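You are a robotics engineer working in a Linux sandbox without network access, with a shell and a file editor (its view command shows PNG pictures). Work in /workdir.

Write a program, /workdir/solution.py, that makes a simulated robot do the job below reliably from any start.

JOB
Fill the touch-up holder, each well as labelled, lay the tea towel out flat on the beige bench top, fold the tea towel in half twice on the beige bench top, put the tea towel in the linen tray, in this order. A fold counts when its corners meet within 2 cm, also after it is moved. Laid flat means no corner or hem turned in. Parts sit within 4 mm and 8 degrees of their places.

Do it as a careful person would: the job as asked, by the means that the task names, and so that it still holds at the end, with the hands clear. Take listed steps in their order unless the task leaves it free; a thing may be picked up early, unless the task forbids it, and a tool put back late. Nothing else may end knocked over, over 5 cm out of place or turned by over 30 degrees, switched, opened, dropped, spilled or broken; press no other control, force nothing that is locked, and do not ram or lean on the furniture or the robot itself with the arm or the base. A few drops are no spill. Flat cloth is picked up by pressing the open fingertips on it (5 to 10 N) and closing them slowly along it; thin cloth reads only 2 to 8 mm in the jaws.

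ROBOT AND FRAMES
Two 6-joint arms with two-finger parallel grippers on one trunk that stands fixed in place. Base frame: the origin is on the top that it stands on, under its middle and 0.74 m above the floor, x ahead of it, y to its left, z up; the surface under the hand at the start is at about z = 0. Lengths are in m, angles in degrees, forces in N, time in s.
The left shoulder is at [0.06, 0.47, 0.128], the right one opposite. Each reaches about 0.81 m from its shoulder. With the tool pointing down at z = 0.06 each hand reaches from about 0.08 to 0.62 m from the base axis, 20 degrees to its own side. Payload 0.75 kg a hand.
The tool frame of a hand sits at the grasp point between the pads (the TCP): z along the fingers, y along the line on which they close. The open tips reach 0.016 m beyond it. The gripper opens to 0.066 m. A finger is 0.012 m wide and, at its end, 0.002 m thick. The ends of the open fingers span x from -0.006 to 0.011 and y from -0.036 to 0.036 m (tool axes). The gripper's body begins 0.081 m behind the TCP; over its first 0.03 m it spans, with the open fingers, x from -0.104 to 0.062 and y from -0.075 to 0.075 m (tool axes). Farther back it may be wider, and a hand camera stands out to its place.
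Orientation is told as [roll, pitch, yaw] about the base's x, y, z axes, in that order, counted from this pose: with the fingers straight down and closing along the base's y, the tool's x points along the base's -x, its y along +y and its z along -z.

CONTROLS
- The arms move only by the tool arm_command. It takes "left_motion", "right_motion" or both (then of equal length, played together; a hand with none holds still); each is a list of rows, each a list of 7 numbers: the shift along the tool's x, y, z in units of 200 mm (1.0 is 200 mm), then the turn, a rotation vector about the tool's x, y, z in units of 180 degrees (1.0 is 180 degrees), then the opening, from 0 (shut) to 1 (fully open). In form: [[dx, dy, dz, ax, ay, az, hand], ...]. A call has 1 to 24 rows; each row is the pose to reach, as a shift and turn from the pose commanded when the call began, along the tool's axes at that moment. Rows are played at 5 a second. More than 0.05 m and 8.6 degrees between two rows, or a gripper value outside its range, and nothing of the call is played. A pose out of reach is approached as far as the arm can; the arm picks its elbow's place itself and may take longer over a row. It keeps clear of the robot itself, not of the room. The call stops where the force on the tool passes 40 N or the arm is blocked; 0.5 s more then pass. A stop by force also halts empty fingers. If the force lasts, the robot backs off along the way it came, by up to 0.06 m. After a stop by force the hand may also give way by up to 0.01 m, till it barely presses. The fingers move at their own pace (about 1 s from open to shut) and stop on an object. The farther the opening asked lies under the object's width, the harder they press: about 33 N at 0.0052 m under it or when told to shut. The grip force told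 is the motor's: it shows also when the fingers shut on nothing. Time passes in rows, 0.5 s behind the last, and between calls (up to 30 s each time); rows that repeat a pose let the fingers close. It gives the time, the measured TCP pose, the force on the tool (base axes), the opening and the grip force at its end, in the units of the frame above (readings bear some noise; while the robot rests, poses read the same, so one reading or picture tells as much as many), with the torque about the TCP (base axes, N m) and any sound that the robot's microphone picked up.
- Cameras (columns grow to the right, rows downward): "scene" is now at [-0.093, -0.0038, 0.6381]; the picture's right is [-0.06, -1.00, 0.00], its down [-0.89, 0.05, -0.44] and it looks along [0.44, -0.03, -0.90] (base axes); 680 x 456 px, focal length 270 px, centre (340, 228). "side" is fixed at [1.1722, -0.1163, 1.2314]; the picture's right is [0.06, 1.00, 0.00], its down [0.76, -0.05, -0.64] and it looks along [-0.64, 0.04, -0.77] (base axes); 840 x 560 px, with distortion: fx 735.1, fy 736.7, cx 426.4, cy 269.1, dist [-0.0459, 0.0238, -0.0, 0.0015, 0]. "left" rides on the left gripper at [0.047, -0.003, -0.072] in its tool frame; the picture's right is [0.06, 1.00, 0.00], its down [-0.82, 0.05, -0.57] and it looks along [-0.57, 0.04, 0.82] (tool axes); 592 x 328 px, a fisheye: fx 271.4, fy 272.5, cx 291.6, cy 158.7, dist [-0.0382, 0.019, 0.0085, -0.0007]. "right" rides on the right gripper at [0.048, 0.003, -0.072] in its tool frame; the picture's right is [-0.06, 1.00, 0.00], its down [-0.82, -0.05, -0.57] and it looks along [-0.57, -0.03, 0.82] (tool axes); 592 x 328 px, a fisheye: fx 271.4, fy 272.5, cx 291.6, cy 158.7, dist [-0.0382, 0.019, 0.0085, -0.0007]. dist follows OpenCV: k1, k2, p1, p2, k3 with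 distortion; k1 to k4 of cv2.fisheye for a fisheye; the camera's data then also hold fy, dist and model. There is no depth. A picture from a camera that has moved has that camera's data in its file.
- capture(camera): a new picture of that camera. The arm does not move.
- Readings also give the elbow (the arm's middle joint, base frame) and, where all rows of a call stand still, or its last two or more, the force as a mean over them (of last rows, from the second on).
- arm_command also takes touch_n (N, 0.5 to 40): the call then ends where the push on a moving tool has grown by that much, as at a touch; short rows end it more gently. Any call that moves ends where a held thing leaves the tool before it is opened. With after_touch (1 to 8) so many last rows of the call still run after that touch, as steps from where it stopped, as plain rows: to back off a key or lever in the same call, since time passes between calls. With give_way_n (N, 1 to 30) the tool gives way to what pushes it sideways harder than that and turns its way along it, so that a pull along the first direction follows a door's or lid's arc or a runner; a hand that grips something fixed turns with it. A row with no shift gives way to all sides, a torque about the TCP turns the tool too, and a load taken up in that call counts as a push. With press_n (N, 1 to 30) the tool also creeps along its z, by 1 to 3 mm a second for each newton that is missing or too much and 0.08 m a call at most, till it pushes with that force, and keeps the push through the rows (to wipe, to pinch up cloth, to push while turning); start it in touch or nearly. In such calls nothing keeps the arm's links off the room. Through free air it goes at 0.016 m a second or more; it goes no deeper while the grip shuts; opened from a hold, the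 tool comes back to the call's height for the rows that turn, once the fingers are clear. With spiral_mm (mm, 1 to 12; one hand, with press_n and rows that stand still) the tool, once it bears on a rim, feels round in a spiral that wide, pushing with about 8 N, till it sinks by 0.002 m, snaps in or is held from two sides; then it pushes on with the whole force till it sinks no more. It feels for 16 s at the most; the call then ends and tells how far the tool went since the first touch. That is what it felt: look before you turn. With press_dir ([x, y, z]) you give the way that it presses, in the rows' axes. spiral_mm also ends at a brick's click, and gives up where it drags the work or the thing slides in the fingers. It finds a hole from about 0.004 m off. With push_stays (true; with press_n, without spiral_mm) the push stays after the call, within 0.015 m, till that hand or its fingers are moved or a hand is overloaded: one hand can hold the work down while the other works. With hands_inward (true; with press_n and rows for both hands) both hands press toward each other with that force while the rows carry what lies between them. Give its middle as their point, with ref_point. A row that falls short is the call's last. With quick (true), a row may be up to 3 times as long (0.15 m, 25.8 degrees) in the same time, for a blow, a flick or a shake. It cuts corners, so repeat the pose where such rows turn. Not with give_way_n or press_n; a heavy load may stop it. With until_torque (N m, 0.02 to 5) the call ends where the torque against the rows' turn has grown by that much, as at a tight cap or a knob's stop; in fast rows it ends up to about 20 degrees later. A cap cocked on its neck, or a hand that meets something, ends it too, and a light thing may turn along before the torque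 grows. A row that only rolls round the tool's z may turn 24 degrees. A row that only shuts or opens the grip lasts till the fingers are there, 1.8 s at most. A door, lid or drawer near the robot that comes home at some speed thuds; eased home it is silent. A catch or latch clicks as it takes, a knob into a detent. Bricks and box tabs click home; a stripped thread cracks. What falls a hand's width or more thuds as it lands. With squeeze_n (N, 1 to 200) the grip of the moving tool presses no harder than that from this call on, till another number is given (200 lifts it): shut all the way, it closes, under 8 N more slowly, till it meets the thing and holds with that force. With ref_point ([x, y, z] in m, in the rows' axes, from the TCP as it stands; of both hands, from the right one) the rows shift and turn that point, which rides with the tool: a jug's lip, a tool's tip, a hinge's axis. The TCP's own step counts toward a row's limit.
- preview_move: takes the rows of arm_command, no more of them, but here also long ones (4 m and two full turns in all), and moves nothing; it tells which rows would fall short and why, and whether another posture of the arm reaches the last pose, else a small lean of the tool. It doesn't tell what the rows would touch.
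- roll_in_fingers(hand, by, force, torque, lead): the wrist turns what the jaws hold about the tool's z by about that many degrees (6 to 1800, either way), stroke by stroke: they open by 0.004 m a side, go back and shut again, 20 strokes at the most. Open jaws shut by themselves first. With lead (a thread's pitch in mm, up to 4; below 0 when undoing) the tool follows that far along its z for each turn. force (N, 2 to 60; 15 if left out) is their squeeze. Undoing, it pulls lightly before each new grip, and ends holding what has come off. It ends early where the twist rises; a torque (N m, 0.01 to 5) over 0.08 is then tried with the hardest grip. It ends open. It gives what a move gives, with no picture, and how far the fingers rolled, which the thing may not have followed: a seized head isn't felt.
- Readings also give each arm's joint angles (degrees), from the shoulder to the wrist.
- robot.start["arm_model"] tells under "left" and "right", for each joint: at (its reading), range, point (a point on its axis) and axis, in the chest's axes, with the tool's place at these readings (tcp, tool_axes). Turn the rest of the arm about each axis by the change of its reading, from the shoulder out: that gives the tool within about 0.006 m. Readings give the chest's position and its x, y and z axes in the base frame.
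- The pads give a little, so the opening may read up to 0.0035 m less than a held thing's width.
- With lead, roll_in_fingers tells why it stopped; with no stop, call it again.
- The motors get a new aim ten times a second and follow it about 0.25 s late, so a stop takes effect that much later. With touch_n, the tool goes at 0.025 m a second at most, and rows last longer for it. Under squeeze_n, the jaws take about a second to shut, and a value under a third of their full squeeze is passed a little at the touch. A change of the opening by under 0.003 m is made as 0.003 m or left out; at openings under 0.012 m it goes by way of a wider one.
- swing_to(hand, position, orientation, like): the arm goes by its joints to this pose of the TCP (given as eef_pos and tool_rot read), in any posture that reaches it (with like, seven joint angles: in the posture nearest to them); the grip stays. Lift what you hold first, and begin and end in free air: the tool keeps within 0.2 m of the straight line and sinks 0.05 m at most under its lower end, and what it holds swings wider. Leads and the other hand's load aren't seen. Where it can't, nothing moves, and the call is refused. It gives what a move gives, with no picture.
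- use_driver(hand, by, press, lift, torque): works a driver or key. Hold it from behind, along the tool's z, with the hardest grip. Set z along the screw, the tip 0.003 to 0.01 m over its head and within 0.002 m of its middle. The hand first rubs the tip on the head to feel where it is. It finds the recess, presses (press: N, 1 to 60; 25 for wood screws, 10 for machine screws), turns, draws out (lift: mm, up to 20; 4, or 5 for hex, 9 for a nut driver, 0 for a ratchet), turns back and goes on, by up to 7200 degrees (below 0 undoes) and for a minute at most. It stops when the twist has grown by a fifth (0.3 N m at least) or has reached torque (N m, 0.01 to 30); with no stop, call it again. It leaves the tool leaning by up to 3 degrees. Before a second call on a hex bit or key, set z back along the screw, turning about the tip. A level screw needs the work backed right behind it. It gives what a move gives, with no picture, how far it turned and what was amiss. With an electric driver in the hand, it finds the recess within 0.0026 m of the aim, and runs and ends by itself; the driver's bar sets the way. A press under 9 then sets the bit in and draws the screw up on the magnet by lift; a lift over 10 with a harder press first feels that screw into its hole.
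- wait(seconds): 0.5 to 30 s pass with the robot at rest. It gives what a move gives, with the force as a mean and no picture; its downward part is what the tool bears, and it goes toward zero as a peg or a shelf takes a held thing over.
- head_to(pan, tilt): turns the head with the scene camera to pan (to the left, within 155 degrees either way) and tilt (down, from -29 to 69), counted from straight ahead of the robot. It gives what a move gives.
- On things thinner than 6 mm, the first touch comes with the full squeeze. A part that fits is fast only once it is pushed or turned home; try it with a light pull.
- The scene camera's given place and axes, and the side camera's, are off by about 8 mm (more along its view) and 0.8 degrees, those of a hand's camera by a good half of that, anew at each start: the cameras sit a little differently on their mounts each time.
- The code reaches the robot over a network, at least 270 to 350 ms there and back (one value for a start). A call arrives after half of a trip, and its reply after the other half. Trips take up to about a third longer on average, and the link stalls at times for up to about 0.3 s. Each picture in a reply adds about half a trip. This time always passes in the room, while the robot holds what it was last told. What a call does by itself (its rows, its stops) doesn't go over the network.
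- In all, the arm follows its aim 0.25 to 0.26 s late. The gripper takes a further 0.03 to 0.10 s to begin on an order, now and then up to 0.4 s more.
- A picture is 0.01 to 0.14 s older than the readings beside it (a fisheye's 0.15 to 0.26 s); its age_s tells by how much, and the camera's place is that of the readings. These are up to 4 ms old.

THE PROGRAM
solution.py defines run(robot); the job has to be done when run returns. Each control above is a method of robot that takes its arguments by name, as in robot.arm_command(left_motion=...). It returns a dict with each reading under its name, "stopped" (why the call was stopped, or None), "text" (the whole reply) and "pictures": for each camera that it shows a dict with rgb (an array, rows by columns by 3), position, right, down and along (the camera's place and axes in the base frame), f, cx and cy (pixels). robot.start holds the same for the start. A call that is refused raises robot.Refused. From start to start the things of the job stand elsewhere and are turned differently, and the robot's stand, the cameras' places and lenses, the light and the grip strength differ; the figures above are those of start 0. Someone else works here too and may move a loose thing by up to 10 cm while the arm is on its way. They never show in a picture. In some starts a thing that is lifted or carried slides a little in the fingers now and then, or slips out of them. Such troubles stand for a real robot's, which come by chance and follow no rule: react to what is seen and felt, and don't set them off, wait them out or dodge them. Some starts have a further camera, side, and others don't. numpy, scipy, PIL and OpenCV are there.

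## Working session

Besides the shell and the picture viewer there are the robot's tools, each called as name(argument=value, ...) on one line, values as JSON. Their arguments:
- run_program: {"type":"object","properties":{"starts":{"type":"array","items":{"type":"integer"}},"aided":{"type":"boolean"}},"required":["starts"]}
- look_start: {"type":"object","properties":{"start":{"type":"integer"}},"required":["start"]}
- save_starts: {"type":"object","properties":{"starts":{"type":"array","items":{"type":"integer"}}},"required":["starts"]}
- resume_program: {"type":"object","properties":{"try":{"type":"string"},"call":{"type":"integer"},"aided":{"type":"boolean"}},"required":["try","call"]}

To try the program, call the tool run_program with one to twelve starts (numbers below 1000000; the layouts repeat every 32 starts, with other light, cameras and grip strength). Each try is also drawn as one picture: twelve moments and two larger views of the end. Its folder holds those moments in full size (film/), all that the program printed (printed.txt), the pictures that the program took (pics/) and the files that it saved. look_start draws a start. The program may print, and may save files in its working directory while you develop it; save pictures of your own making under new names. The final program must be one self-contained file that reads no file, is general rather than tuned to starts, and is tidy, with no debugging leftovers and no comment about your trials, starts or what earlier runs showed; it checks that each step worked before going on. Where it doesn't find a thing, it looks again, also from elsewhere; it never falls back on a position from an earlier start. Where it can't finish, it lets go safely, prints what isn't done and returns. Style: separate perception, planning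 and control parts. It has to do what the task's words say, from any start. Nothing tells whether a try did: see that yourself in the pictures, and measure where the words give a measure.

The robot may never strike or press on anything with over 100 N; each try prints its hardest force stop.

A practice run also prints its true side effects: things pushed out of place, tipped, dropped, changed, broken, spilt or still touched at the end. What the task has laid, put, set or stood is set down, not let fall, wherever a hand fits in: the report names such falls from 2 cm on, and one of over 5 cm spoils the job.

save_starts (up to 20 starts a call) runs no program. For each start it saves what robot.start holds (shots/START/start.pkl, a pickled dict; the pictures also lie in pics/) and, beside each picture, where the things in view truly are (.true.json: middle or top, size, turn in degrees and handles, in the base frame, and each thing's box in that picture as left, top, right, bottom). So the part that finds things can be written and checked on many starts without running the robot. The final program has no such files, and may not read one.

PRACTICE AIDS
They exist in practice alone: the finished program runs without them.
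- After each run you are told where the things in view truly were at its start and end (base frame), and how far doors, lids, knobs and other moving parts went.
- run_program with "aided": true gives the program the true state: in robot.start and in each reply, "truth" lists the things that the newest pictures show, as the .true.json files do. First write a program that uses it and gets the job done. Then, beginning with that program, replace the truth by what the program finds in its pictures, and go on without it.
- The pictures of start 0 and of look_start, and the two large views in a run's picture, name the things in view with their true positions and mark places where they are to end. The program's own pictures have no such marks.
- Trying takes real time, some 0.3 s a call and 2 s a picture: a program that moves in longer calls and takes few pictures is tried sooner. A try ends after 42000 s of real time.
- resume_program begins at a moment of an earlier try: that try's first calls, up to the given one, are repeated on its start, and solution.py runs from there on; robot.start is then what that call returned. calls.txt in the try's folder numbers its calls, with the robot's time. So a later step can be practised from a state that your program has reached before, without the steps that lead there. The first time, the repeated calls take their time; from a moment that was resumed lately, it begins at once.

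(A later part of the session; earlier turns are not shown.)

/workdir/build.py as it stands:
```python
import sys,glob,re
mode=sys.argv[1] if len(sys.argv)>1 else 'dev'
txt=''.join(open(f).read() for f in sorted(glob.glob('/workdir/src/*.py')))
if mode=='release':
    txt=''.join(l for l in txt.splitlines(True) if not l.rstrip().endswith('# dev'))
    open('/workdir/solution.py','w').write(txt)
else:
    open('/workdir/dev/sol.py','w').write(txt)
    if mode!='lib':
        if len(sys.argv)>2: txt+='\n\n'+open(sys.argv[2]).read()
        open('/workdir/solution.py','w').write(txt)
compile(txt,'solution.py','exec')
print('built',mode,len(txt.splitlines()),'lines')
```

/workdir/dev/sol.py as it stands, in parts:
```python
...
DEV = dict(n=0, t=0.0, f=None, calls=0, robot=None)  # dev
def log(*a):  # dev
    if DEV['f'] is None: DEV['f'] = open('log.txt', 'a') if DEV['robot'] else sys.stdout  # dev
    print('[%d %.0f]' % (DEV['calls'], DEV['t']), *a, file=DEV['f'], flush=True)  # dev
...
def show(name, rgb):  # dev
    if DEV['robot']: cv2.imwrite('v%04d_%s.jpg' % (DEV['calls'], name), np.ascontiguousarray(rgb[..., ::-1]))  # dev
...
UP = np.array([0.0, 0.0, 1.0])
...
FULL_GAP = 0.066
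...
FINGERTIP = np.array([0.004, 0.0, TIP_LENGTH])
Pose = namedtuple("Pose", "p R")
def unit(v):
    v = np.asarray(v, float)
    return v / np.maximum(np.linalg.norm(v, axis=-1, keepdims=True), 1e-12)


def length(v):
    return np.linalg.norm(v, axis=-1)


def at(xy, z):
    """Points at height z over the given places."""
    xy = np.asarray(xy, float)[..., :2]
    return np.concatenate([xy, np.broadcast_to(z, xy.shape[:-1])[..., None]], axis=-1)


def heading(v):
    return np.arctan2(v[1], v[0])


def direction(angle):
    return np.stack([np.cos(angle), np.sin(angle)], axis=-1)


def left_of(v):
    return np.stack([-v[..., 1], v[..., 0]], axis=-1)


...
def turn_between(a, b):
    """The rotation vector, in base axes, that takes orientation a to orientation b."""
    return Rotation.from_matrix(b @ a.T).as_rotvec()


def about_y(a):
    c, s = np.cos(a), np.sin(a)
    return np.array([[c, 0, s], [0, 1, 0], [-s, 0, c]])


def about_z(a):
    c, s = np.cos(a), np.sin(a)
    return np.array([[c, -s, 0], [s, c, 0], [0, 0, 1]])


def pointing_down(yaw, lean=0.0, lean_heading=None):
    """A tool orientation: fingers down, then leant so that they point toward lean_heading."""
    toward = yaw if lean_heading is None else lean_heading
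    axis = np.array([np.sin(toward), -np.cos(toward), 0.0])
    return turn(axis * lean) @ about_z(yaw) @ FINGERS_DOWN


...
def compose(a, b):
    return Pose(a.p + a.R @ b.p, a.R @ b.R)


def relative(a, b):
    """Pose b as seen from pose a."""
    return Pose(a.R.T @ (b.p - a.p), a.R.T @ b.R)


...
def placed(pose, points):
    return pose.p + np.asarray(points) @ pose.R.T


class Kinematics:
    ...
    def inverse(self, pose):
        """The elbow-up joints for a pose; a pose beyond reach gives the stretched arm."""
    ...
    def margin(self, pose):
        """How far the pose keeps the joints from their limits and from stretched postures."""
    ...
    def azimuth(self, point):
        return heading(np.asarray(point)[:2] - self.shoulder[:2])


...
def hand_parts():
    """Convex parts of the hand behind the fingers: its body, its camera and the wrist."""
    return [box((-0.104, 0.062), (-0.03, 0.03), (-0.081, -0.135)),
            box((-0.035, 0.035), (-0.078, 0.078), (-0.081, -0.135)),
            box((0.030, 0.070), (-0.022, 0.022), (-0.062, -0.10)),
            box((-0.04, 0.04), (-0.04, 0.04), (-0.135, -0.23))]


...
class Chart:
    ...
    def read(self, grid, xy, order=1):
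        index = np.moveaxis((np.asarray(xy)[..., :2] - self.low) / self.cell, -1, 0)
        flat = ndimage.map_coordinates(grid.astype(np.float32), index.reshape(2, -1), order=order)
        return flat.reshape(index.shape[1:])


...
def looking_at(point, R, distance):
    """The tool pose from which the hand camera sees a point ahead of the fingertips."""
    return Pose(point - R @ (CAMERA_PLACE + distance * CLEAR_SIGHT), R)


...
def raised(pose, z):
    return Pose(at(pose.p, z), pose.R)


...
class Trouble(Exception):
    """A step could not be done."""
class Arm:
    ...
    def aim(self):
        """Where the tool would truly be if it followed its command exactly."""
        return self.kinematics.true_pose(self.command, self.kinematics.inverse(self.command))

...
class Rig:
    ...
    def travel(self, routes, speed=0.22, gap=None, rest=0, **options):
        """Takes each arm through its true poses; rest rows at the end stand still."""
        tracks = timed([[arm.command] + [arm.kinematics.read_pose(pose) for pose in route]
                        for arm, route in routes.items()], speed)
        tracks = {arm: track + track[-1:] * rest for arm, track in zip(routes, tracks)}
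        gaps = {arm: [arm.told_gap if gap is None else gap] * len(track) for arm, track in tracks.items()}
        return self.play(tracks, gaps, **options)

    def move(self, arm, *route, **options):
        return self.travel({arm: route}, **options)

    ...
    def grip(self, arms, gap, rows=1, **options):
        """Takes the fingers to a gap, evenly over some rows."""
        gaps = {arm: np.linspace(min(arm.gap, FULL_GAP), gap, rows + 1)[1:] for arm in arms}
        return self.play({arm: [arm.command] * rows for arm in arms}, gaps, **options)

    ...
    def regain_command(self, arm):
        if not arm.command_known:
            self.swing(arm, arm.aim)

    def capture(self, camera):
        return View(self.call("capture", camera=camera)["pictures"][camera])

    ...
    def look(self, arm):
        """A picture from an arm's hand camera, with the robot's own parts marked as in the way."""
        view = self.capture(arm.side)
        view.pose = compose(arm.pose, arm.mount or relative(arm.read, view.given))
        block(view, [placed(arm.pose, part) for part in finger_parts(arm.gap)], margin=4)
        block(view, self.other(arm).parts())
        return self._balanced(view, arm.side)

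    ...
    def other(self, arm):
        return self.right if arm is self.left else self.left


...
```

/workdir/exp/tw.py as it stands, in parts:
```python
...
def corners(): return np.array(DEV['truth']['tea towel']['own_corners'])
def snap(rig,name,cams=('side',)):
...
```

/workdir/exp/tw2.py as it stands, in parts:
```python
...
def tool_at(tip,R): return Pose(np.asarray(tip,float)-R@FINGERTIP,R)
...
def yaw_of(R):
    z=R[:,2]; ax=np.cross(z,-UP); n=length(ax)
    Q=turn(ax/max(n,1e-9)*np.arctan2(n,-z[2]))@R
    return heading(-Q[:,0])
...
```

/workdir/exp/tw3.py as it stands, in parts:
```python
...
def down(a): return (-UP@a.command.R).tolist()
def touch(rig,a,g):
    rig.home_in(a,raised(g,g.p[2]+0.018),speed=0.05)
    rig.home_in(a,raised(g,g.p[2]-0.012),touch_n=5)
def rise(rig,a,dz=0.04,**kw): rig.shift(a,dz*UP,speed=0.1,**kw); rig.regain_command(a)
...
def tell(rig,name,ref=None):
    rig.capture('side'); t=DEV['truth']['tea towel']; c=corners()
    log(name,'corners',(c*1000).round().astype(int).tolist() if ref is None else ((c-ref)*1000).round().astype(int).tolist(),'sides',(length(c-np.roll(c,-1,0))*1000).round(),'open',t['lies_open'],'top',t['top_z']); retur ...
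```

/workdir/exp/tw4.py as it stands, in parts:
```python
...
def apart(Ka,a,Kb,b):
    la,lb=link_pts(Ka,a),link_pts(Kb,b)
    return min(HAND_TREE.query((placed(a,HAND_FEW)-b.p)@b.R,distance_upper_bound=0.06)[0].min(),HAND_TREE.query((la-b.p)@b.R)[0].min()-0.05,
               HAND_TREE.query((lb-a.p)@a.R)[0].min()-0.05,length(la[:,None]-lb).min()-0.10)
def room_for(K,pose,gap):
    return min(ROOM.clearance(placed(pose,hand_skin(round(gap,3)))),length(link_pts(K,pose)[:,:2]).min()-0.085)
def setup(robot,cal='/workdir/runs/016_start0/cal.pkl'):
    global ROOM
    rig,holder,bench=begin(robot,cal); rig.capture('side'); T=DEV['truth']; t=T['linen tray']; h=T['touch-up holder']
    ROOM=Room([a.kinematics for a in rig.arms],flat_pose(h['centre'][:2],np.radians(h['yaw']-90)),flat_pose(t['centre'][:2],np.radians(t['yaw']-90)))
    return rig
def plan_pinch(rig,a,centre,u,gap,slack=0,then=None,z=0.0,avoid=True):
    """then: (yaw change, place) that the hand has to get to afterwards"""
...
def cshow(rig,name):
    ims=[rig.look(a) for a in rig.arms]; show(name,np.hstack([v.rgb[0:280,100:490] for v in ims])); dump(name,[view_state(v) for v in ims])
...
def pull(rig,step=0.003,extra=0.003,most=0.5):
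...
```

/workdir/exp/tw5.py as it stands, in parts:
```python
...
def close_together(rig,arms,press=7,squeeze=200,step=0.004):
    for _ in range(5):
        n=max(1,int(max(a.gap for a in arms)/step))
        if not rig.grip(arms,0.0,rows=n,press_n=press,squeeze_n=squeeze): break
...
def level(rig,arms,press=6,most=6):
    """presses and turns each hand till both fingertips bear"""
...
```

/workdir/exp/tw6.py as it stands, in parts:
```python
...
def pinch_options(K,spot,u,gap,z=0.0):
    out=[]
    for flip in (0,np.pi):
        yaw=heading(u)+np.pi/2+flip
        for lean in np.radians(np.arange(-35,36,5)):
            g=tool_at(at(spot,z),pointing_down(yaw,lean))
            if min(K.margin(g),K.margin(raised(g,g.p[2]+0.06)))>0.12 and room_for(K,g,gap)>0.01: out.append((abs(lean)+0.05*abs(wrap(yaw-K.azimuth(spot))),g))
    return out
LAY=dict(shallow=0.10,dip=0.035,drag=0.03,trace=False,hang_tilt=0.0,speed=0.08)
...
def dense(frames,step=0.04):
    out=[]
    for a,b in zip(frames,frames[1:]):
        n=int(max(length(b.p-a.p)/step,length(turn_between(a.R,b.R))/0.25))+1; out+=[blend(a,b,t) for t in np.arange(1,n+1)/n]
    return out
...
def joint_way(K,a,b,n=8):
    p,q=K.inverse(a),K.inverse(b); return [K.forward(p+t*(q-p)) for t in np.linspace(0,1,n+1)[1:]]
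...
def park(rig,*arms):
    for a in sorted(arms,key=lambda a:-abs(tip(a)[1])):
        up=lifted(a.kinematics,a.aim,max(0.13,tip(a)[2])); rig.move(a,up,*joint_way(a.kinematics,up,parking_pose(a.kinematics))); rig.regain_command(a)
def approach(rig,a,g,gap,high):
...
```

```bash
cd /workdir; cat src/20_see_base.py
```

```text
# ======================================================================================
# Perception: colours, edges and the robot's own body
# ======================================================================================

BENCH_COLOUR = np.array([170.0, 150.0, 112.0], np.float32)
POST_RADIUS = 0.035
FOOT_RADIUS = 0.11


def ring(radius, z, count=16):
    return at(radius * direction(np.arange(count) * 2 * np.pi / count), z)


def box(x, y, z):
    return np.array(list(itertools.product(x, y, z)), float)


def finger_parts(gap):
    """Convex parts of the two fingers, as points in the tool frame."""
    sections = [(0.016, -0.003, 0.010, 0.003), (-0.025, -0.016, 0.017, 0.021),
                (-0.045, -0.021, 0.024, 0.040), (-0.081, -0.026, 0.028, 0.044)]
    parts = []
    for side in (-1, 1):
        cuts = [box((x0, x1), (side * gap / 2, side * (gap / 2 + thick)), (z,)) for z, x0, x1, thick in sections]
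        parts += [np.vstack(pair) for pair in zip(cuts, cuts[1:])]
    return parts


def hand_parts():
    """Convex parts of the hand behind the fingers: its body, its camera and the wrist."""
    return [box((-0.104, 0.062), (-0.03, 0.03), (-0.081, -0.135)),
            box((-0.035, 0.035), (-0.078, 0.078), (-0.081, -0.135)),
            box((0.030, 0.070), (-0.022, 0.022), (-0.062, -0.10)),
            box((-0.04, 0.04), (-0.04, 0.04), (-0.135, -0.23))]


def arm_parts(kinematics, joints, gap):
    """Convex parts of an arm from its shoulder outward, in the base frame."""
    elbow, wrist, tool = kinematics.links(joints)
    ball = np.vstack([ring(1.0, 0.0, 8), ring(0.7, 0.7, 8), ring(0.7, -0.7, 8), [UP, -UP]])
    links = [np.vstack([kinematics.shoulder + 0.05 * ball, elbow + 0.055 * ball]),
             np.vstack([elbow + 0.05 * ball, wrist + 0.045 * ball])]
    return links + [placed(tool, part) for part in hand_parts() + finger_parts(gap)]


def foot_parts(kinematics):
    foot = at(kinematics.shoulder, 0.0)
    return [foot + ring(FOOT_RADIUS, 0.01), foot + np.vstack([ring(0.075, 0.0), ring(0.07, 0.16)])]


def block(view, parts, margin=2):
    """Marks these convex bodies, grown by a margin in pixels, as hiding what lies behind."""
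    mask = np.zeros_like(view.blocked)
    for part in parts:
        mask |= view.outline_of(part)
    view.blocked |= cv2.dilate(mask, np.ones((2 * margin + 1,) * 2, np.uint8))


def bench_colour_in(view):
    """The bench top's colour in this picture, or None where too little of it shows."""
    rows, cols = np.mgrid[:view.rgb.shape[0]:4, :view.rgb.shape[1]:4]
    spot = view.on_level(np.stack([cols, rows], -1), 0.0)
    colour = view.rgb[rows, cols].astype(np.float32)
    r, g, b = np.moveaxis(colour, -1, 0)
    on_bench = (spot[..., 0] > -0.03) & (spot[..., 0] < 0.55) & (np.abs(spot[..., 1] + 0.05) < 0.55)
    beige = (g > 0.8 * r) & (g < 1.02 * r) & (b > 0.5 * r) & (b < 0.9 * g) & (r > 70)
    good = on_bench & beige & (view.blocked[rows, cols] == 0)
    if good.sum() < 150:
        return None
    lit = colour[good][r[good] >= np.percentile(r[good], 30)]
    return np.median(lit, axis=0)


def balance(view, bench):
    """Gives the view its colours as they would be if the bench had its standard colour."""
    view.colour = cv2.GaussianBlur(view.rgb.astype(np.float32), (0, 0), 0.6) * (BENCH_COLOUR / bench)


def chromaticity(colour):
    colour = np.asarray(colour, np.float32) + 4.0
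    return colour / colour.sum(axis=-1, keepdims=True)


def likeness(colours, colour, hue_tolerance, darkest=0.55, brightest=1.35):
    """From 0 to 1, how well pixels fit a colour under more or less light."""
    hue = length(chromaticity(colours) - chromaticity(colour)) / hue_tolerance
    light = np.log((colours.sum(axis=-1) + 1) / np.sum(colour))
    off = (light - np.clip(light, np.log(darkest), np.log(brightest))) / 0.12
    return np.exp(-0.5 * (hue ** 2 + off ** 2) ** 2).astype(np.float32)


class Chart:
    """A grid on a level plane, onto which pictures are drawn as seen from straight above."""

    def __init__(self, low, high, cell):
        self.low, self.cell = np.asarray(low, float)[:2], cell
        self.shape = tuple(np.round((np.asarray(high)[:2] - self.low) / cell).astype(int) + 1)
        self.places = self.low + cell * np.stack(np.indices(self.shape), axis=-1)

    @classmethod
    def around(cls, centre, reach, cell):
        reach = cell * np.ceil(reach / cell)
        return cls(np.asarray(centre)[:2] - reach, np.asarray(centre)[:2] + reach, cell)

    def draw(self, view, image, z):
        """The image on this grid at height z, and where the view sees the grid."""
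        uv = view.project(at(self.places, z))
        return view.sample(image, uv), view.sees(uv)

    def read(self, grid, xy, order=1):
        index = np.moveaxis((np.asarray(xy)[..., :2] - self.low) / self.cell, -1, 0)
        flat = ndimage.map_coordinates(grid.astype(np.float32), index.reshape(2, -1), order=order)
        return flat.reshape(index.shape[1:])


def blue_tint(colours):
    """How blue pixels are, and how far that blue tends from cyan (0) to violet (1)."""
    r, g, b = np.moveaxis(chromaticity(colours), -1, 0)
    return b - r, (b - g) / np.maximum(b - r, 0.02)


def largest_patch(mask):
    labels, count = ndimage.label(mask)
    if count == 0:
        return np.zeros(mask.shape, bool)
    return labels == np.bincount(labels[labels > 0]).argmax()


def find_bench(view):
    """The bench top's far edge (x) and its left edge (y), from the head camera."""
    def edge(low, high, axis):
        chart = Chart(low, high, 0.004)
        steps = []
        for slant in np.radians(np.arange(-3, 3.1, 0.5)):
            middle = chart.places.mean(axis=(0, 1))
            uv = view.project(at(middle + (chart.places - middle) @ about_z(slant)[:2, :2], 0.0))
            colours, seen = np.moveaxis(view.sample(view.colour, uv), axis, 0), np.moveaxis(view.sees(uv), axis, 0)
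            beige = likeness(colours[:-4], BENCH_COLOUR, 0.03, 0.55, 1.6) * seen[:-4] * seen[4:]
            step = np.minimum(length(colours[4:] - colours[:-4]), 18.0)
            steps.append((step * beige).mean(axis=1))
        steps = ndimage.uniform_filter1d(np.max(steps, axis=0), 3)
        peaks = (steps == ndimage.maximum_filter1d(steps, 9)) & (steps > 0.75 * steps.max())
        return low[axis] + chart.cell * (peaks.argmax() + 2)

    far = edge((0.40, -0.55), (0.80, 0.55), 0)
    return np.array([far, edge((far - 0.35, 0.48), (far - 0.02, 0.85), 1)])


def find_edges(view, image, uv, normals, reach):
    """Along each normal, the place within reach (pixels) where the image rises most, and that rise."""
    steps = np.linspace(-1, 1, 33) * (np.broadcast_to(reach, len(uv))[:, None] + 1.5)
    lines = uv[:, None] + steps[..., None] * normals[:, None]
    across = left_of(normals)[:, None]

    def strip(shift):
        return sum(view.sample(image, lines + shift * normals[:, None] + k * across) for k in (-1, 0, 1)) / 3

    rise = strip(1.0) - strip(-1.0)
    if rise.ndim == 3:
        rise = length(rise)
    best = rise[:, 1:-1].argmax(axis=1) + 1
    rows = np.arange(len(uv))
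    before, peak, after = rise[rows, best - 1], rise[rows, best], rise[rows, best + 1]
    fraction = np.clip(0.5 * (before - after) / np.minimum(before - 2 * peak + after, -1e-6), -1, 1)
    found = lines[rows, best] + (fraction * (steps[:, 1] - steps[:, 0]))[:, None] * normals
    usable = view.sees(found - 2 * normals) & view.sees(found + 2 * normals) & (peak >= np.maximum(before, after))
    return found, np.where(usable, peak, 0.0)


def fit_edges(view, image, model, spread, reaches, least_rise):
    """Fits a model's edges to a picture.

    model(x) gives pixel positions and the unit normals along which the image rises; spread is how far
    each parameter is expected to be from zero. Returns x and, for each edge point, whether it fits.
    """
    spread = np.asarray(spread, float)
    x = np.zeros(len(spread))
    for reach in reaches:
        uv, normals = model(x)
        found, rise = find_edges(view, image, uv, normals, reach)
        weight = np.clip(rise / least_rise - 1, 0, 1)
        slopes = np.stack([((model(x + 0.01 * step)[0] - uv) * normals).sum(1) / 0.01
                           for step in np.diag(spread)], axis=1)
        miss = ((found - uv) * normals).sum(1)
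        move, scale = np.zeros(len(x)), max(0.5, 0.3 * reach)
        for _ in range(8):
            w = 0.3 * weight / (scale ** 2 + (miss - slopes @ move) ** 2)
            move = np.linalg.solve(slopes.T @ (slopes * w[:, None]) + np.eye(len(x)),
                                   slopes.T @ (w * miss) - x / spread)
        x = x + move * spread
    return x, (weight > 0) & (np.abs(miss - slopes @ move) < 1.2)


def fingertip_edges(gap):
    """Points on the fingertips' outlines in the tool frame, and for each a point just further on."""
    points, onward = [], []
    for side in (-1, 1):
        def corner(x, thick, z):
            return np.array([x, side * (gap / 2 + thick), z])
        for a, b, count in ((corner(0.009, 0, 0.016), corner(-0.001, 0, 0.016), 6),
                            (corner(0.015, 0.0147, -0.015), corner(0.009, 0.0009, 0.016), 14),
                            (corner(-0.001, 0, 0.016), corner(-0.0147, 0.0034, -0.025), 14)):
            line = a + np.linspace(0.15, 0.85, count)[:, None] * (b - a)
            points.append(line)
            onward.append(line - side * 0.001 * unit(b - a))
    return np.vstack(points), np.vstack(onward)


def find_camera_mount(view, given_mount, gap):
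    """A hand camera's true pose in the tool frame, from where the open fingertips show; None if they do not."""
    points, onward = fingertip_edges(gap)
    shade = np.log(cv2.GaussianBlur(view.rgb.astype(np.float32).mean(axis=2), (0, 0), 0.8) + 10)

    def edges(error):
        mount = nudged(given_mount, error)
        uv, ahead = (view.pixels((p - mount.p) @ mount.R) for p in (points, onward))
        return uv, -left_of(unit(ahead - uv))

    shifts = box(*[np.arange(-0.014, 0.0141, 0.001)] * 3)
    uv = view.pixels((points - given_mount.p - shifts[:, None]) @ given_mount.R)
    normals = edges(np.zeros(6))[1]
    rise = view.sample(shade, uv + 3 * normals) - view.sample(shade, uv - 3 * normals)
    rough = np.append(shifts[np.clip(rise, -0.5, 0.5).mean(axis=1).argmax()], np.zeros(3))
    light = np.exp(shade)
    fine, fits = fit_edges(view, light, lambda x: edges(rough + x), [0.004] * 3 + [0.003] * 3, (4, 3, 2), 6.0)
    return nudged(given_mount, rough + fine) if fits.mean() > 0.6 else None
```

```bash
cd /workdir; cat > exp/tw7.py <<'EOF'
exec(open('/workdir/exp/tw6.py').read())
def iron(rig,a,t,d,inset=0.028):
    g=plan_pinch(rig,a,t+inset*d,d,0.066); approach(rig,a,g,0.03,0.12); touch(rig,a,g); level(rig,[a],5)
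    rig.grip([a],0.066,rows=9,press_n=5,press_dir=down(a)); rise(rig,a)
def lay_frames(end,n,half,tilt,drag=None,low=0.008):
    F=lambda s,z,t: Pose(at(end-s*n,z),about_z(heading(n))@about_y(t))
    top=half-0.012; z1=top-LAY['dip']; s1=z1-0.01+LAY['drag']; k=LAY['hang_tilt']
    return [F(s1+LAY['shallow']+0.015,top+0.022,tilt*k),F(s1+LAY['shallow'],top+0.004,tilt*k),F(s1,z1,tilt*(0.2+0.8*k)),F(LAY['drag']+0.02,0.035,tilt),F(LAY['drag']*0.5,low+0.006,tilt),F(0,low,tilt)]
def lift_frames(base,half,first):
    high=half+0.015; mid=Pose(at(base.p,high),base.R)
    return [base,raised(base,0.03),mid,first]
def plan_mlift(rig,spots,u,gap,half,end,n,tilt,z=0.0,drag=0.04):
    L,R=rig.arms; best=None; m=np.mean(spots,0)
    for sl,sr in (spots,spots[::-1]):
        nn=-left_of(unit(sl-sr)); base=Pose(at(m,z),about_z(heading(nn if n[0]>0 else -nn)))
        fr=lay_frames(end,n,half,tilt,drag); frames=dense(lift_frames(base,half,fr[0])+fr[1:],0.08); opts={}
        for a,s in ((L,sl),(R,sr)):
            opts[a]=[]
            for c,g in pinch_options(a.kinematics,s,u,gap,z):
                route=[compose(f,relative(base,g)) for f in frames]; mg=min(a.kinematics.margin(p) for p in route)
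                q6=np.array([a.kinematics.inverse(p)[5] for p in [g]+route])
                if mg>0.05 and np.abs(np.diff(q6)).max()<2:
                    room=min(room_for(a.kinematics,p,0.0) for p in route); low=placed(route[-1],np.vstack(hand_parts()))[:,2].min()
                    if room>0.008 and low>0.008: opts[a].append((c,g,route,mg,room,low))
            log('   options',a.side,s,len(opts[a]))
        for ol,orr in sorted(itertools.product(opts[L],opts[R]),key=lambda o:o[0][0]+o[1][0]):
            c=ol[0]+orr[0]
            if best and c>=best[0]: break
            d=apart(L.kinematics,ol[1],R.kinematics,orr[1])
            if d>0.02: d=min(d,*(apart(L.kinematics,p,R.kinematics,q) for p,q in zip(ol[2],orr[2])))
            if d>0.02: best=(c,{L:ol[1],R:orr[1]},base,fr,d,ol[3:],orr[3:])
    if best is None: raise Trouble('no plan')
    log('   plan cost %.2f apart %.3f'%(best[0],best[4]),np.round(best[5],3),np.round(best[6],3),[np.degrees([np.arccos(-g.R[2,2]),yaw_of(g.R)]).round() for g in best[1].values()])
    return best[1:4]
def spread(name):
    c=corners(); D=length(c[:,None]-c)*1000; log(name,'SPREAD 01 %.0f 32 %.0f 03 %.0f 12 %.0f 02 %.0f 13 %.0f'%(D[0,1],D[3,2],D[0,3],D[1,2],D[0,2],D[1,3]),((c-c.mean(0)*[1,1,0])*1000).round().astype(int).tolist(),'top',DEV['truth']['tea towel']['top_z'])
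def shot(rig,name):
    im=rig.capture('side').rgb[60:500,130:680]; show(name,im); spread(name)
def fold(rig,spots,u,half,end,n,name,gap=0.042,press=6,tilt=np.radians(45),z=0.0,drag=0.04,squeeze=200):
    L,R=rig.arms; rig.capture('side'); c0=corners()
    G,base,fr=plan_mlift(rig,spots,u,gap,half,end,n,tilt,z,drag)
    for a in rig.arms: approach(rig,a,G[a],gap,0.15)
    for a in rig.arms: touch(rig,a,G[a]); level(rig,[a],press)
    cshow(rig,name+'touch'); close_together(rig,rig.arms,press,squeeze)
    log('   closed',[(a.gap,((tip(a)-placed(G[a],FINGERTIP))*1000).round(1)) for a in rig.arms]); tell(rig,'  after pinch',c0)
    P={a:a.pose for a in rig.arms}
    rig.travel({a:[Pose(a.aim.p+0.03*UP,a.aim.R)] for a in rig.arms},speed=0.1,rest=2)
    for a in rig.arms: rig.regain_command(a)
    log('   gaps',L.gap,R.gap)
    if min(L.gap,R.gap)<0.001: snap(rig,'missed'); raise Trouble('missed')
    rel={a:relative(base,P[a]) for a in rig.arms}
    def follow(frames,**kw): return rig.travel({a:[compose(f,rel[a]) for f in frames] for a in rig.arms},**kw)
    follow(dense(lift_frames(base,half,fr[0])[1:]),speed=0.1,rest=3); pull(rig); shot(rig,name+'hang'); cshow(rig,name+'hang'); log('   tips',tip(L),tip(R))
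    rel={a:relative(fr[0],a.aim) for a in rig.arms}
    for a in rig.arms: rel[a].p[1]-=0.002*np.sign(rel[a].p[1])
    if LAY['trace']:
        for f in dense(fr,0.03):
            follow([f],speed=LAY['speed']); rig.capture('side'); t=(tip(L)+tip(R))/2; c=corners()
            log('     tip s,z',((t[:2]-end)@n*1000).round(),(t[2]*1000).round(),'corners behind',((t-c)[:,:2]@n*1000).round(),'z',(c[:,2]*1000).round())
    else: follow(dense(fr),speed=LAY['speed'],rest=1)
    log('   tips',tip(L),tip(R)); shot(rig,name+'down'); cshow(rig,name+'down')
    rig.travel({a:[Pose(a.aim.p+0.006*UP,a.aim.R)] for a in rig.arms},speed=0.01,gap=0.018)
    rig.travel({a:[Pose(a.aim.p+at(0.035*n,0.02),a.aim.R),Pose(a.aim.p+at(0.045*n,0.08),a.aim.R)] for a in rig.arms},speed=0.06)
    rig.travel({a:[Pose(a.aim.p+at(unit(a.aim.p-rig.other(a).aim.p)*0.05,0.05),a.aim.R)] for a in rig.arms}); park(rig,L,R); shot(rig,name)
EOF
cat > exp/e29.py <<'EOF'
exec(open('/workdir/exp/tw7.py').read())
def run(robot):
    rig=setup(robot); L,R=rig.arms; LAY.update(hang_tilt=0.4)
    c=tell(rig,'start')
    for a,i in ((R,1),(L,2)): iron(rig,a,c[i,:2],bis(c,i))
    park(rig,L,R); c=tell(rig,'ironed')[:,:2]; shot(rig,'ironed')
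    v=unit(c[3]-c[0]); f=-left_of(v); n=np.array([-1.0,0.0])
    fold(rig,[(c[0]+c[3])/2+0.014*f,(c[1]+c[2])/2-0.014*f],v,0.2175,np.array([0.16,-0.01]),n,'f1')
    c=corners()[:,:2]; a,b=(c[0]+c[3])/2,(c[1]+c[2])/2; v=unit(a-b); f=left_of(v); f*=np.sign(f@n); m=(a+b)/2; LAY.update(trace=1)
    fold(rig,[m+0.014*f,m+(0.212-0.014)*f],v,0.1475,np.array([0.19,-0.01]),n,'f2',z=0.002)
EOF
sed -n 1,25p dev/t22.py
```

```text
from util import *
import sol
src=open('/workdir/dev/sol.py').read(); g={}; exec(src,g); exec(open('/workdir/exp/tw6.py').read(),g); globals().update({k:v for k,v in g.items() if not k.startswith('__')})
class A:
    def __init__(s,side): s.side=side; s.kinematics=Kinematics(side)
class Rg: arms=[A('left'),A('right')]
g['ROOM']=Room([a.kinematics for a in Rg.arms],flat_pose((0.469,0.322)),flat_pose((0.41,-0.415)))

import time
g['log']=lambda *a: print('     ',*a) if 'plan' in str(a[0]) else None
for ang,mid in ((180,(0.28,-0.02)),(195,(0.29,-0.02)),(205,(0.31,-0.02)),(165,(0.29,-0.04)),(155,(0.29,-0.06)),(0,(0.25,-0.02)),(20,(0.25,-0.04)),(-20,(0.25,-0.04))):
    n=direction(np.radians(ang)); mid=np.array(mid); print(ang,mid)
    try: plan_mlift(Rg,[np.array([0.306,0.182]),np.array([0.307,-0.22])],np.array([1.0,0]),0.042,0.1475,mid+0.074*n,n,np.radians(45))
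    except Trouble: print('      no fold 1')
    try: plan_mlift(Rg,[mid+0.06*n,mid-0.06*n],left_of(n),0.042,0.2175,np.array([0.25,-0.04]),np.array([-1.0,0.0]),np.radians(45))
    except Trouble: print('      no fold 2')
```

```bash
cd /workdir; cat > dev/harness.py <<'EOF'
from util import *
import sol,time
def load(name):
    src=open('/workdir/dev/sol.py').read(); g={}; exec(src,g); exec(open('/workdir/exp/%s.py'%name).read(),g)
    class A:
        def __init__(s,side): s.side=side; s.kinematics=g['Kinematics'](side)
    class Rg: arms=[A('left'),A('right')]
    g['ROOM']=g['Room']([a.kinematics for a in Rg.arms],g['flat_pose']((0.469,0.322)),g['flat_pose']((0.41,-0.415))); g['Rg']=Rg
    return {k:v for k,v in g.items() if not k.startswith('__')},g
EOF
cat > dev/t30.py <<'EOF'
from harness import *
d,g=load('tw7'); globals().update(d); LAY.update(hang_tilt=0.4); n=np.array([-1.0,0]); A=np.array
for y in (-0.01,-0.06):
  for args in (([A([0.174,y]),A([0.441,y])],A([0,1.0]),0.042,0.2175,A([0.16,y])),([A([0.175,y]),A([0.36,y])],A([0,1.0]),0.042,0.1475,A([0.19,y]))):
    t=time.time()
    try: plan_mlift(Rg,*args,n,np.radians(45))
    except Trouble: print('      no fold')
    print(time.time()-t)
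EOF
cd dev; python3 t30.py
```

```text
[0 0]    options left [ 0.174 -0.01 ] 2
[0 0]    options right [ 0.441 -0.01 ] 0
[0 0]    options left [ 0.441 -0.01 ] 0
[0 0]    options right [ 0.174 -0.01 ] 4
      no fold
0.4952421188354492
[0 0]    options left [ 0.175 -0.01 ] 2
[0 0]    options right [ 0.36 -0.01] 0
[0 0]    options left [ 0.36 -0.01] 0
[0 0]    options right [ 0.175 -0.01 ] 5
      no fold
0.6450715065002441
[0 0]    options left [ 0.174 -0.06 ] 0
[0 0]    options right [ 0.441 -0.06 ] 0
[0 0]    options left [ 0.441 -0.06 ] 0
[0 0]    options right [ 0.174 -0.06 ] 8
      no fold
0.3491206169128418
[0 0]    options left [ 0.175 -0.06 ] 0
[0 0]    options right [ 0.36 -0.06] 6
[0 0]    options left [ 0.36 -0.06] 0
[0 0]    options right [ 0.175 -0.06 ] 7
      no fold
0.5214593410491943
```

```bash
cd /workdir; cat > dev/t31.py <<'EOF'
from harness import *
d,g=load('tw7'); globals().update(d); LAY.update(hang_tilt=0.4); n=np.array([-1.0,0]); A=np.array
L,R=Rg.arms
def why(K,p):
    q=K.inverse(p); low,high=K.LIMITS.T
    v=dict(**{'lo%d'%i:x for i,x in enumerate(q-low)},**{'hi%d'%i:x for i,x in enumerate(high-q)},stretch=q[2]-np.radians(26),wrist=q[4]-np.radians(15),roll=np.radians(100)-abs(q[3]))
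    k=min(v,key=v.get); return k,round(v[k],2)
for y in (-0.01,):
  for spots,u,gap,half,end in (([A([0.174,y]),A([0.441,y])],A([0,1.0]),0.042,0.2175,A([0.16,y])),([A([0.175,y]),A([0.36,y])],A([0,1.0]),0.042,0.1475,A([0.19,y]))):
    m=np.mean(spots,0); print(spots)
    for sl,sr in (spots,spots[::-1]):
        nn=-left_of(unit(sl-sr)); base=Pose(at(m,0),about_z(heading(-nn)))
        fr=lay_frames(end,n,half,np.radians(45)); frames=dense(lift_frames(base,half,fr[0])+fr[1:],0.08)
        for a,s in ((L,sl),(R,sr)):
            out=[]
            for c,gg in pinch_options(a.kinematics,s,u,gap):
                route=[compose(f,relative(base,gg)) for f in frames]; mg=[a.kinematics.margin(p) for p in route]; i=int(np.argmin(mg))
                out.append((round(min(mg),2),i,len(frames),why(a.kinematics,route[i])[0],np.degrees(yaw_of(gg.R)).round(),np.degrees(np.arcsin(gg.R[0,2])).round(),round(min(room_for(a.kinematics,p,0.0) for p in route),3)))
            print(' ',a.side,s,[tuple(float(x) if not isinstance(x,str) else x for x in o) for o in sorted(out)[::-1][:4]])
EOF
cd dev; python3 t31.py
```

```text
[array([ 0.174, -0.01 ]), array([ 0.441, -0.01 ])]
  left [ 0.174 -0.01 ] [(0.36, 3.0, 19.0, 'stretch', -0.0, 15.0, 0.017), (0.32, 15.0, 19.0, 'wrist', -0.0, 20.0, 0.013), (0.32, 3.0, 19.0, 'stretch', -0.0, 10.0, 0.005), (0.27, 3.0, 19.0, 'stretch', -0.0, 5.0, -0.004)]
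  right [ 0.441 -0.01 ] [(-0.26, 7.0, 19.0, 'stretch', 180.0, 35.0, -0.045), (-0.26, 7.0, 19.0, 'stretch', -0.0, 35.0, -0.045), (-0.26, 3.0, 19.0, 'stretch', 180.0, 30.0, -0.042), (-0.26, 3.0, 19.0, 'stretch', 180.0, 25.0, -0.041)]
  left [ 0.441 -0.01 ] [(-0.26, 3.0, 19.0, 'stretch', 180.0, 35.0, -0.048), (-0.26, 3.0, 19.0, 'stretch', 180.0, 30.0, -0.053), (-0.26, 3.0, 19.0, 'stretch', 180.0, 25.0, -0.048), (-0.26, 3.0, 19.0, 'stretch', -0.0, 35.0, -0.052)]
  right [ 0.174 -0.01 ] [(0.44, 3.0, 19.0, 'hi4', -0.0, 10.0, 0.024), (0.41, 15.0, 19.0, 'wrist', -0.0, 15.0, 0.033), (0.4, 3.0, 19.0, 'hi4', -0.0, 5.0, 0.012), (0.37, 3.0, 19.0, 'hi4', -0.0, 0.0, 0.005)]
[array([ 0.175, -0.01 ]), array([ 0.36, -0.01])]
  left [ 0.175 -0.01 ] [(0.61, 2.0, 17.0, 'stretch', -0.0, 5.0, 0.011), (0.57, 2.0, 17.0, 'stretch', -0.0, 0.0, -0.004), (0.53, 4.0, 17.0, 'hi4', -0.0, -5.0, -0.026), (0.52, 13.0, 17.0, 'wrist', -0.0, 10.0, 0.007)]
  right [ 0.36 -0.01] [(0.41, 2.0, 17.0, 'stretch', 180.0, 15.0, -0.039), (0.3, 9.0, 17.0, 'stretch', 180.0, 20.0, -0.04), (0.3, 2.0, 17.0, 'stretch', 180.0, 10.0, -0.026), (0.17, 2.0, 17.0, 'stretch', 180.0, 5.0, -0.006)]
  left [ 0.36 -0.01] [(0.22, 2.0, 17.0, 'stretch', 180.0, 15.0, -0.039), (0.07, 9.0, 17.0, 'stretch', 180.0, 20.0, -0.038), (0.06, 2.0, 17.0, 'stretch', 180.0, 10.0, -0.038), (0.0, 13.0, 17.0, 'hi5', -0.0, 15.0, -0.039)]
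  right [ 0.175 -0.01 ] [(0.63, 2.0, 17.0, 'hi4', -0.0, 0.0, 0.016), (0.61, 13.0, 17.0, 'wrist', -0.0, 5.0, 0.013), (0.57, 4.0, 17.0, 'hi4', -0.0, -5.0, -0.006), (0.49, 13.0, 17.0, 'wrist', -0.0, 10.0, 0.012)]
```

```bash
cd /workdir; grep -H "fold2 pairs\|hang2 pairs\|fold1 pairs\|grab.*0.066" runs/*/log.txt | cut -c1-260
```

```text
runs/031_start0/log.txt:[23 646]    grab left try 2 gap 0.066 -> 0.0024 0.0024 force 15.0 15.1 z0 3.6 at [ 4. -3. -1.]
runs/031_start0/log.txt:[130 851] fold1 pairs [(0, 1, [-0.02, -0.018, 0.002], 0.027), (3, 2, [0.011, -0.049, 0.0], 0.05), (0, 3, [-0.023, -0.389, 0.005], 0.39), (1, 2, [0.008, -0.42, 0.003], 0.42)]
runs/031_start0/log.txt:[136 866]    grab right try 0 gap 0.066 -> 0.012 0.0114 force 17.4 18.2 z0 2.8 at [2. 5. 3.]
runs/031_start0/log.txt:[138 870] hang2 pairs [(0, 1, [-0.021, -0.049, -0.046], 0.07), (3, 2, [-0.026, 0.046, -0.025], 0.058), (0, 3, [0.026, -0.099, 0.0], 0.102), (1, 2, [0.021, -0.004, 0.021], 0.03)]
runs/031_start0/log.txt:[145 886] fold2 pairs [(0, 1, [-0.01, -0.094, 0.001], 0.095), (3, 2, [-0.056, 0.008, 0.0], 0.057), (0, 3, [0.055, -0.102, 0.001], 0.116), (1, 2, [0.009, 0.0, 0.0], 0.009)]
```

```bash
cd /workdir; cat > exp/tw8.py <<'EOF'
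exec(open('/workdir/exp/tw7.py').read())
import fcntl
def variant():
    with open('/workdir/tmp/queue.txt','r+') as f:
        fcntl.flock(f,fcntl.LOCK_EX); lines=f.read().splitlines(); f.seek(0); f.truncate(); f.write('\n'.join(lines[1:])+'\n')
    v=eval('dict(%s)'%lines[0]); log('VARIANT',lines[0]); return v
def hshow(rig,a,name): show(name,np.hstack([rig.look(b).rgb[0:280,100:490] for b in (a,rig.other(a))]))
def plan_one(a,spot,u,gap,half,end,n,tilt,z=0.0):
    K=a.kinematics; best=None; fr=lay_frames(end,n,half,tilt)
    for s in (1,-1):
        base=Pose(at(spot,z),about_z(heading(s*u))); frames=dense(lift_frames(base,half,fr[0])+fr[1:],0.08)
        for c,g in pinch_options(K,spot,u,gap,z):
            route=[compose(f,relative(base,g)) for f in frames]; mg=min(K.margin(p) for p in route); q6=np.array([K.inverse(p)[5] for p in [g]+route])
            c+=0.1*length(turn_between(base.R,about_z(heading(n))))
            if mg>0.05 and np.abs(np.diff(q6)).max()<2 and (best is None or c<best[0]) and min(room_for(K,p,0.0) for p in route)>0.008: best=(c,g,base,fr,mg)
    if best is None: raise Trouble('no plan')
    log('   plan cost %.2f margin %.2f'%(best[0],best[4]),np.degrees([np.arccos(-best[1].R[2,2]),yaw_of(best[1].R)]).round()); return best[1:4]
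def watch(rig,b,p,yaw=None,lean=0.9,far=0.22):
    K=b.kinematics; az=K.azimuth(p); g=looking_at(np.array(p),pointing_down(az if yaw is None else yaw,lean,az),far)
    rig.move(b,*joint_way(K,b.aim,g),gap=FULL_GAP)
def fold_one(rig,a,spot,u,half,end,n,name,gap=0.042,press=6,tilt=np.radians(45),z=0.002,squeeze=200):
    rig.capture('side'); c0=corners(); g,base,fr=plan_one(a,spot,u,gap,half,end,n,tilt,z)
    approach(rig,a,g,gap,0.15); touch(rig,a,g); level(rig,[a],press); hshow(rig,a,name+'touch'); close_together(rig,[a],press,squeeze)
    log('   closed',a.gap,((tip(a)-placed(g,FINGERTIP))*1000).round(1)); tell(rig,'  after pinch',c0); rel=relative(base,a.pose)
    rise(rig,a,0.03,rest=2); log('   gap',a.gap)
    if a.gap<0.001: snap(rig,'missed'); raise Trouble('missed')
    def follow(frames,**kw): return rig.move(a,*[compose(f,rel) for f in frames],**kw)
    follow(dense(lift_frames(base,half,fr[0])[1:]),speed=0.1,rest=5); shot(rig,name+'hang'); hshow(rig,a,name+'hang'); log('   tip',tip(a))
    if LAY['trace']:
        for f in dense(fr,0.03):
            follow([f],speed=LAY['speed']); rig.capture('side'); t=tip(a); c=corners()
            log('     tip s,z',((t[:2]-end)@n*1000).round(),(t[2]*1000).round(),'corners behind',((t-c)[:,:2]@n*1000).round(),'aside',((t-c)[:,:2]@left_of(n)*1000).round(),'z',(c[:,2]*1000).round())
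    else: follow(dense(fr),speed=LAY['speed'],rest=1)
    log('   tip',tip(a)); shot(rig,name+'down'); hshow(rig,a,name+'down')
    rig.move(a,Pose(a.aim.p+0.006*UP,a.aim.R),speed=0.01,gap=0.022)
    rig.move(a,Pose(a.aim.p+at(0.035*n,0.02),a.aim.R),Pose(a.aim.p+at(0.045*n,0.08),a.aim.R),speed=0.06); park(rig,a); shot(rig,name)
def strip(n):
    c=corners()[:,:2]; v=unit(c[3]+c[2]-c[0]-c[1]); f=left_of(v); f=f*np.sign(f@n); return c.mean(0),v,f
EOF
cat > exp/e30.py <<'EOF'
exec(open('/workdir/exp/tw8.py').read())
def run(robot):
    rig=setup(robot); L,R=rig.arms; V=variant(); LAY.update(hang_tilt=0.3,shallow=0.14,dip=0.04,drag=0.02,trace=V.get('trace',0))
    m,v,f=strip(np.array([-1.0,0])); n=np.array([0,-1.0])
    watch(rig,L,[0.28,0.10,0.10],far=0.30)
    fold_one(rig,R,m+V['inset']*f,v,0.2175,np.array([0.28,-0.19]),n,'f2',gap=V['gap'],press=V.get('press',6))
EOF
cat > dev/t32.py <<'EOF'
from harness import *
d,g=load('tw8'); globals().update(d); LAY.update(hang_tilt=0.3,shallow=0.14,dip=0.04,drag=0.02); A=np.array
L,R=Rg.arms
for k in (0.3,0.6,1.0):
  for e in (-0.19,-0.22):
    LAY['hang_tilt']=k
    try: gg,b,fr=plan_one(R,A([0.266,-0.033]),A([0,1.0]),0.042,0.2175,A([0.28,e]),A([0,-1.0]),0.785); print(k,e,fr[0].p)
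    except Trouble: print(k,e,'no')
EOF
cd dev; python3 t32.py
```

```text
0.3 -0.19 no
0.3 -0.22 no
0.6 -0.19 no
0.6 -0.22 no
1.0 -0.19 no
1.0 -0.22 no
```

```bash
cd /workdir; cat >> dev/harness.py <<'EOF'
def why(K,p):
    q=K.inverse(p); low,high=K.LIMITS.T
    v=dict(**{'lo%d'%i:x for i,x in enumerate(q-low)},**{'hi%d'%i:x for i,x in enumerate(high-q)},stretch=q[2]-np.radians(26),wrist=q[4]-np.radians(15),roll=np.radians(100)-abs(q[3]))
    k=min(v,key=v.get); return '%s %.2f'%(k,v[k])
EOF
cat > dev/t32.py <<'EOF'
from harness import *
d,g=load('tw8'); globals().update(d); LAY.update(hang_tilt=0.3,shallow=0.14,dip=0.04,drag=0.02); A=np.array
L,R=Rg.arms; K=R.kinematics
for k in (0.5,1.0):
  for e,ang in (((0.28,-0.19),-90),((0.22,-0.19),-90),((0.2,-0.19),-110),((0.33,-0.22),-80),((0.17,-0.17),-130),((0.17,-0.10),-160)):
    LAY['hang_tilt']=k; n=direction(np.radians(ang)); fr=lay_frames(A(e),n,0.2175,0.785)
    for s in (1,-1):
        base=Pose(np.zeros(3),np.eye(3)); gg=tool_at(np.zeros(3),pointing_down(s*np.pi/2))
        print(k,e,ang,s,[why(K,compose(f,gg)) for f in fr])
EOF
cd dev; python3 t32.py
```

```text
0.5 (0.28, -0.19) -90 1 ['stretch -0.26', 'stretch -0.26', 'wrist 0.76', 'wrist 0.36', 'roll 0.30', 'roll 0.29']
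0.5 (0.28, -0.19) -90 -1 ['stretch -0.26', 'stretch -0.26', 'wrist 0.75', 'wrist 0.34', 'roll 0.28', 'roll 0.26']
0.5 (0.22, -0.19) -90 1 ['stretch -0.26', 'stretch -0.26', 'wrist 0.69', 'roll 0.21', 'roll 0.10', 'roll 0.08']
0.5 (0.22, -0.19) -90 -1 ['stretch -0.26', 'stretch -0.16', 'wrist 0.68', 'roll 0.18', 'roll 0.06', 'roll 0.04']
0.5 (0.2, -0.19) -110 1 ['stretch -0.26', 'stretch -0.26', 'wrist 0.64', 'roll -0.67', 'roll -0.87', 'roll -0.90']
0.5 (0.2, -0.19) -110 -1 ['stretch -0.26', 'stretch -0.26', 'wrist 0.64', 'roll -0.79', 'roll -0.97', 'roll -0.99']
0.5 (0.33, -0.22) -80 1 ['stretch -0.26', 'stretch -0.07', 'wrist 0.85', 'wrist 0.60', 'wrist 0.62', 'roll 0.63']
0.5 (0.33, -0.22) -80 -1 ['stretch -0.26', 'stretch 0.04', 'lo5 0.52', 'hi5 0.46', 'hi5 0.60', 'roll 0.61']
0.5 (0.17, -0.17) -130 1 ['stretch -0.26', 'stretch -0.26', 'wrist 0.66', 'roll -0.08', 'roll -0.26', 'roll -0.29']
0.5 (0.17, -0.17) -130 -1 ['stretch -0.26', 'stretch -0.26', 'wrist 0.66', 'roll -0.03', 'roll -0.21', 'roll -0.24']
0.5 (0.17, -0.1) -160 1 ['stretch -0.26', 'stretch -0.26', 'hi5 0.59', 'lo5 0.41', 'lo5 0.55', 'roll 0.57']
0.5 (0.17, -0.1) -160 -1 ['stretch -0.26', 'stretch -0.26', 'wrist 0.86', 'wrist 0.56', 'wrist 0.57', 'roll 0.58']
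1.0 (0.28, -0.19) -90 1 ['stretch 0.45', 'stretch 0.62', 'wrist 0.43', 'wrist 0.36', 'roll 0.30', 'roll 0.29']
1.0 (0.28, -0.19) -90 -1 ['stretch 0.48', 'wrist 0.61', 'wrist 0.41', 'wrist 0.34', 'roll 0.28', 'roll 0.26']
1.0 (0.22, -0.19) -90 1 ['wrist 0.61', 'wrist 0.53', 'wrist 0.32', 'roll 0.21', 'roll 0.10', 'roll 0.08']
1.0 (0.22, -0.19) -90 -1 ['wrist 0.60', 'wrist 0.52', 'wrist 0.31', 'roll 0.18', 'roll 0.06', 'roll 0.04']
1.0 (0.2, -0.19) -110 1 ['wrist 0.57', 'wrist 0.47', 'wrist 0.16', 'roll -0.67', 'roll -0.87', 'roll -0.90']
1.0 (0.2, -0.19) -110 -1 ['wrist 0.57', 'wrist 0.47', 'wrist 0.15', 'roll -0.79', 'roll -0.97', 'roll -0.99']
1.0 (0.33, -0.22) -80 1 ['stretch 0.60', 'wrist 0.71', 'wrist 0.64', 'wrist 0.60', 'wrist 0.62', 'roll 0.63']
1.0 (0.33, -0.22) -80 -1 ['stretch 0.63', 'lo5 0.57', 'lo5 0.11', 'hi5 0.46', 'hi5 0.60', 'roll 0.61']
1.0 (0.17, -0.17) -130 1 ['wrist 0.59', 'wrist 0.50', 'wrist 0.22', 'roll -0.08', 'roll -0.26', 'roll -0.29']
1.0 (0.17, -0.17) -130 -1 ['stretch 0.59', 'wrist 0.50', 'wrist 0.24', 'roll -0.03', 'roll -0.21', 'roll -0.24']
1.0 (0.17, -0.1) -160 1 ['stretch 0.45', 'stretch 0.61', 'hi5 0.19', 'lo5 0.41', 'lo5 0.55', 'roll 0.57']
1.0 (0.17, -0.1) -160 -1 ['stretch 0.40', 'stretch 0.57', 'wrist 0.62', 'wrist 0.56', 'wrist 0.57', 'roll 0.58']
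```

```bash
cd /workdir; cat > dev/t32.py <<'EOF'
from harness import *
d,g=load('tw8'); globals().update(d); LAY.update(hang_tilt=0.3,shallow=0.14,dip=0.04,drag=0.02); A=np.array
L,R=Rg.arms
for k in (0.8,1.0):
  for e in ((0.28,-0.16),(0.25,-0.15),(0.25,-0.18),(0.22,-0.18)):
    LAY['hang_tilt']=k
    try: gg,b,fr=plan_one(R,A([0.266,-0.033]),A([0,1.0]),0.042,0.2175,A(e),A([0,-1.0]),0.785); print(k,e,fr[0].p)
    except Trouble: print(k,e,'no')
EOF
cd dev; python3 t32.py
```

```text
0.8 (0.28, -0.16) no
0.8 (0.25, -0.15) no
0.8 (0.25, -0.18) no
0.8 (0.22, -0.18) no
1.0 (0.28, -0.16) no
[0 0]    plan cost 0.06 margin 0.12 [ 0. -0.]
1.0 (0.25, -0.15) [0.25   0.1805 0.2275]
1.0 (0.25, -0.18) no
1.0 (0.22, -0.18) no
```

```bash
cd /workdir; cat > exp/e30.py <<'EOF'
exec(open('/workdir/exp/tw8.py').read())
def run(robot):
    rig=setup(robot); L,R=rig.arms; V=variant(); LAY.update(hang_tilt=1.0,shallow=0.14,dip=0.04,drag=0.02,trace=V.get('trace',0))
    m,v,f=strip(np.array([-1.0,0])); n=np.array([0,-1.0])
    fold_one(rig,R,m+V['inset']*f,v,0.2175,np.array([0.25,-0.15]),n,'f2',gap=V['gap'],press=V.get('press',6))
EOF
printf "inset=0.071,gap=0.042,trace=1\ninset=0.04,gap=0.042\ninset=0.06,gap=0.06\n" > tmp/queue.txt
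python3 build.py dev exp/e30.py; sed -n 415,419p runs/043_start0/calls.txt
```

```text
built dev 1668 lines
415 751.8 s arm_command
416 755.7 s arm_command
417 756.0 s capture
418 761.1 s arm_command
419 764.4 s arm_command
```

resume_program(try="runs/043_start0", call=417, aided=true)

```text
start 0: the program ran to its end; ended at 841 s after 63 calls; force stops 0; side effects: none; picture: runs/044_start0/film.png
truly, at the start (base frame, m): cleaner bottle middle [0.035, 0.133, 0.053], turned -175.0 degrees; swab tube middle [0.122, 0.154, 0.043], turned -133.0 degrees; cavity paint pot middle [0.221, 0.215, 0.03], turned 92.0 degrees; primer pot middle [0.304, 0.379, 0.03], turned -76.0 degrees; thinner bottle middle [0.389, 0.181, 0.04], turned 47.0 degrees; polish jar middle [0.181, 0.385, 0.028], turned 116.0 degrees; grease pot middle [0.268, 0.461, 0.028], turned -78.0 degrees; brush tube middle [0.024, 0.278, 0.043], turned 170.0 degrees; sanding paste pot middle [0.326, 0.313, 0.028], turned -26.0 degrees; tea towel middle [0.434, -0.061, 0.021], its own corners [[0.446, -0.108, 0.002], [0.314, -0.132, 0.01], [0.495, 0.01, 0.03], [0.559, -0.116, 0.001]], 22% lying open; beige bench top top [0.26, -0.02, 0.0], turned 90.0 degrees; tray top [0.41, -0.415, 0.004], turned 90.0 degrees; touch-up holder middle [0.475, 0.32, 0.016], turned 90.0 degrees; linen tray middle [0.41, -0.415, 0.015], turned 90.0 degrees
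truly, at the end (base frame, m): cleaner bottle middle [0.403, 0.261, 0.059], turned -161.0 degrees; swab tube middle [0.402, 0.322, 0.049], turned -78.0 degrees; cavity paint pot middle [0.402, 0.383, 0.036], turned 136.0 degrees; primer pot middle [0.464, 0.262, 0.036], turned -83.0 degrees; thinner bottle middle [0.463, 0.321, 0.046], turned 38.0 degrees; polish jar middle [0.465, 0.382, 0.034], turned 139.0 degrees; grease pot middle [0.525, 0.261, 0.034], turned -100.0 degrees; brush tube middle [0.526, 0.321, 0.049], turned -106.0 degrees; sanding paste pot middle [0.526, 0.382, 0.034], turned -5.0 degrees; tea towel middle [0.24, -0.035, 0.016], its own corners [[0.226, -0.052, 0.002], [0.229, 0.011, 0.014], [0.273, 0.033, 0.022], [0.154, 0.091, 0.001]], 25% lying open; beige bench top top [0.26, -0.02, 0.0], turned 90.0 degrees; tray top [0.41, -0.415, 0.004], turned 90.0 degrees; linen tray middle [0.41, -0.415, 0.015], turned 90.0 degrees; touch-up holder middle [0.469, 0.322, 0.016], turned 90.0 degrees; steel parts dish middle [0.12, 0.81, 0.191], turned 90.0 degrees
```

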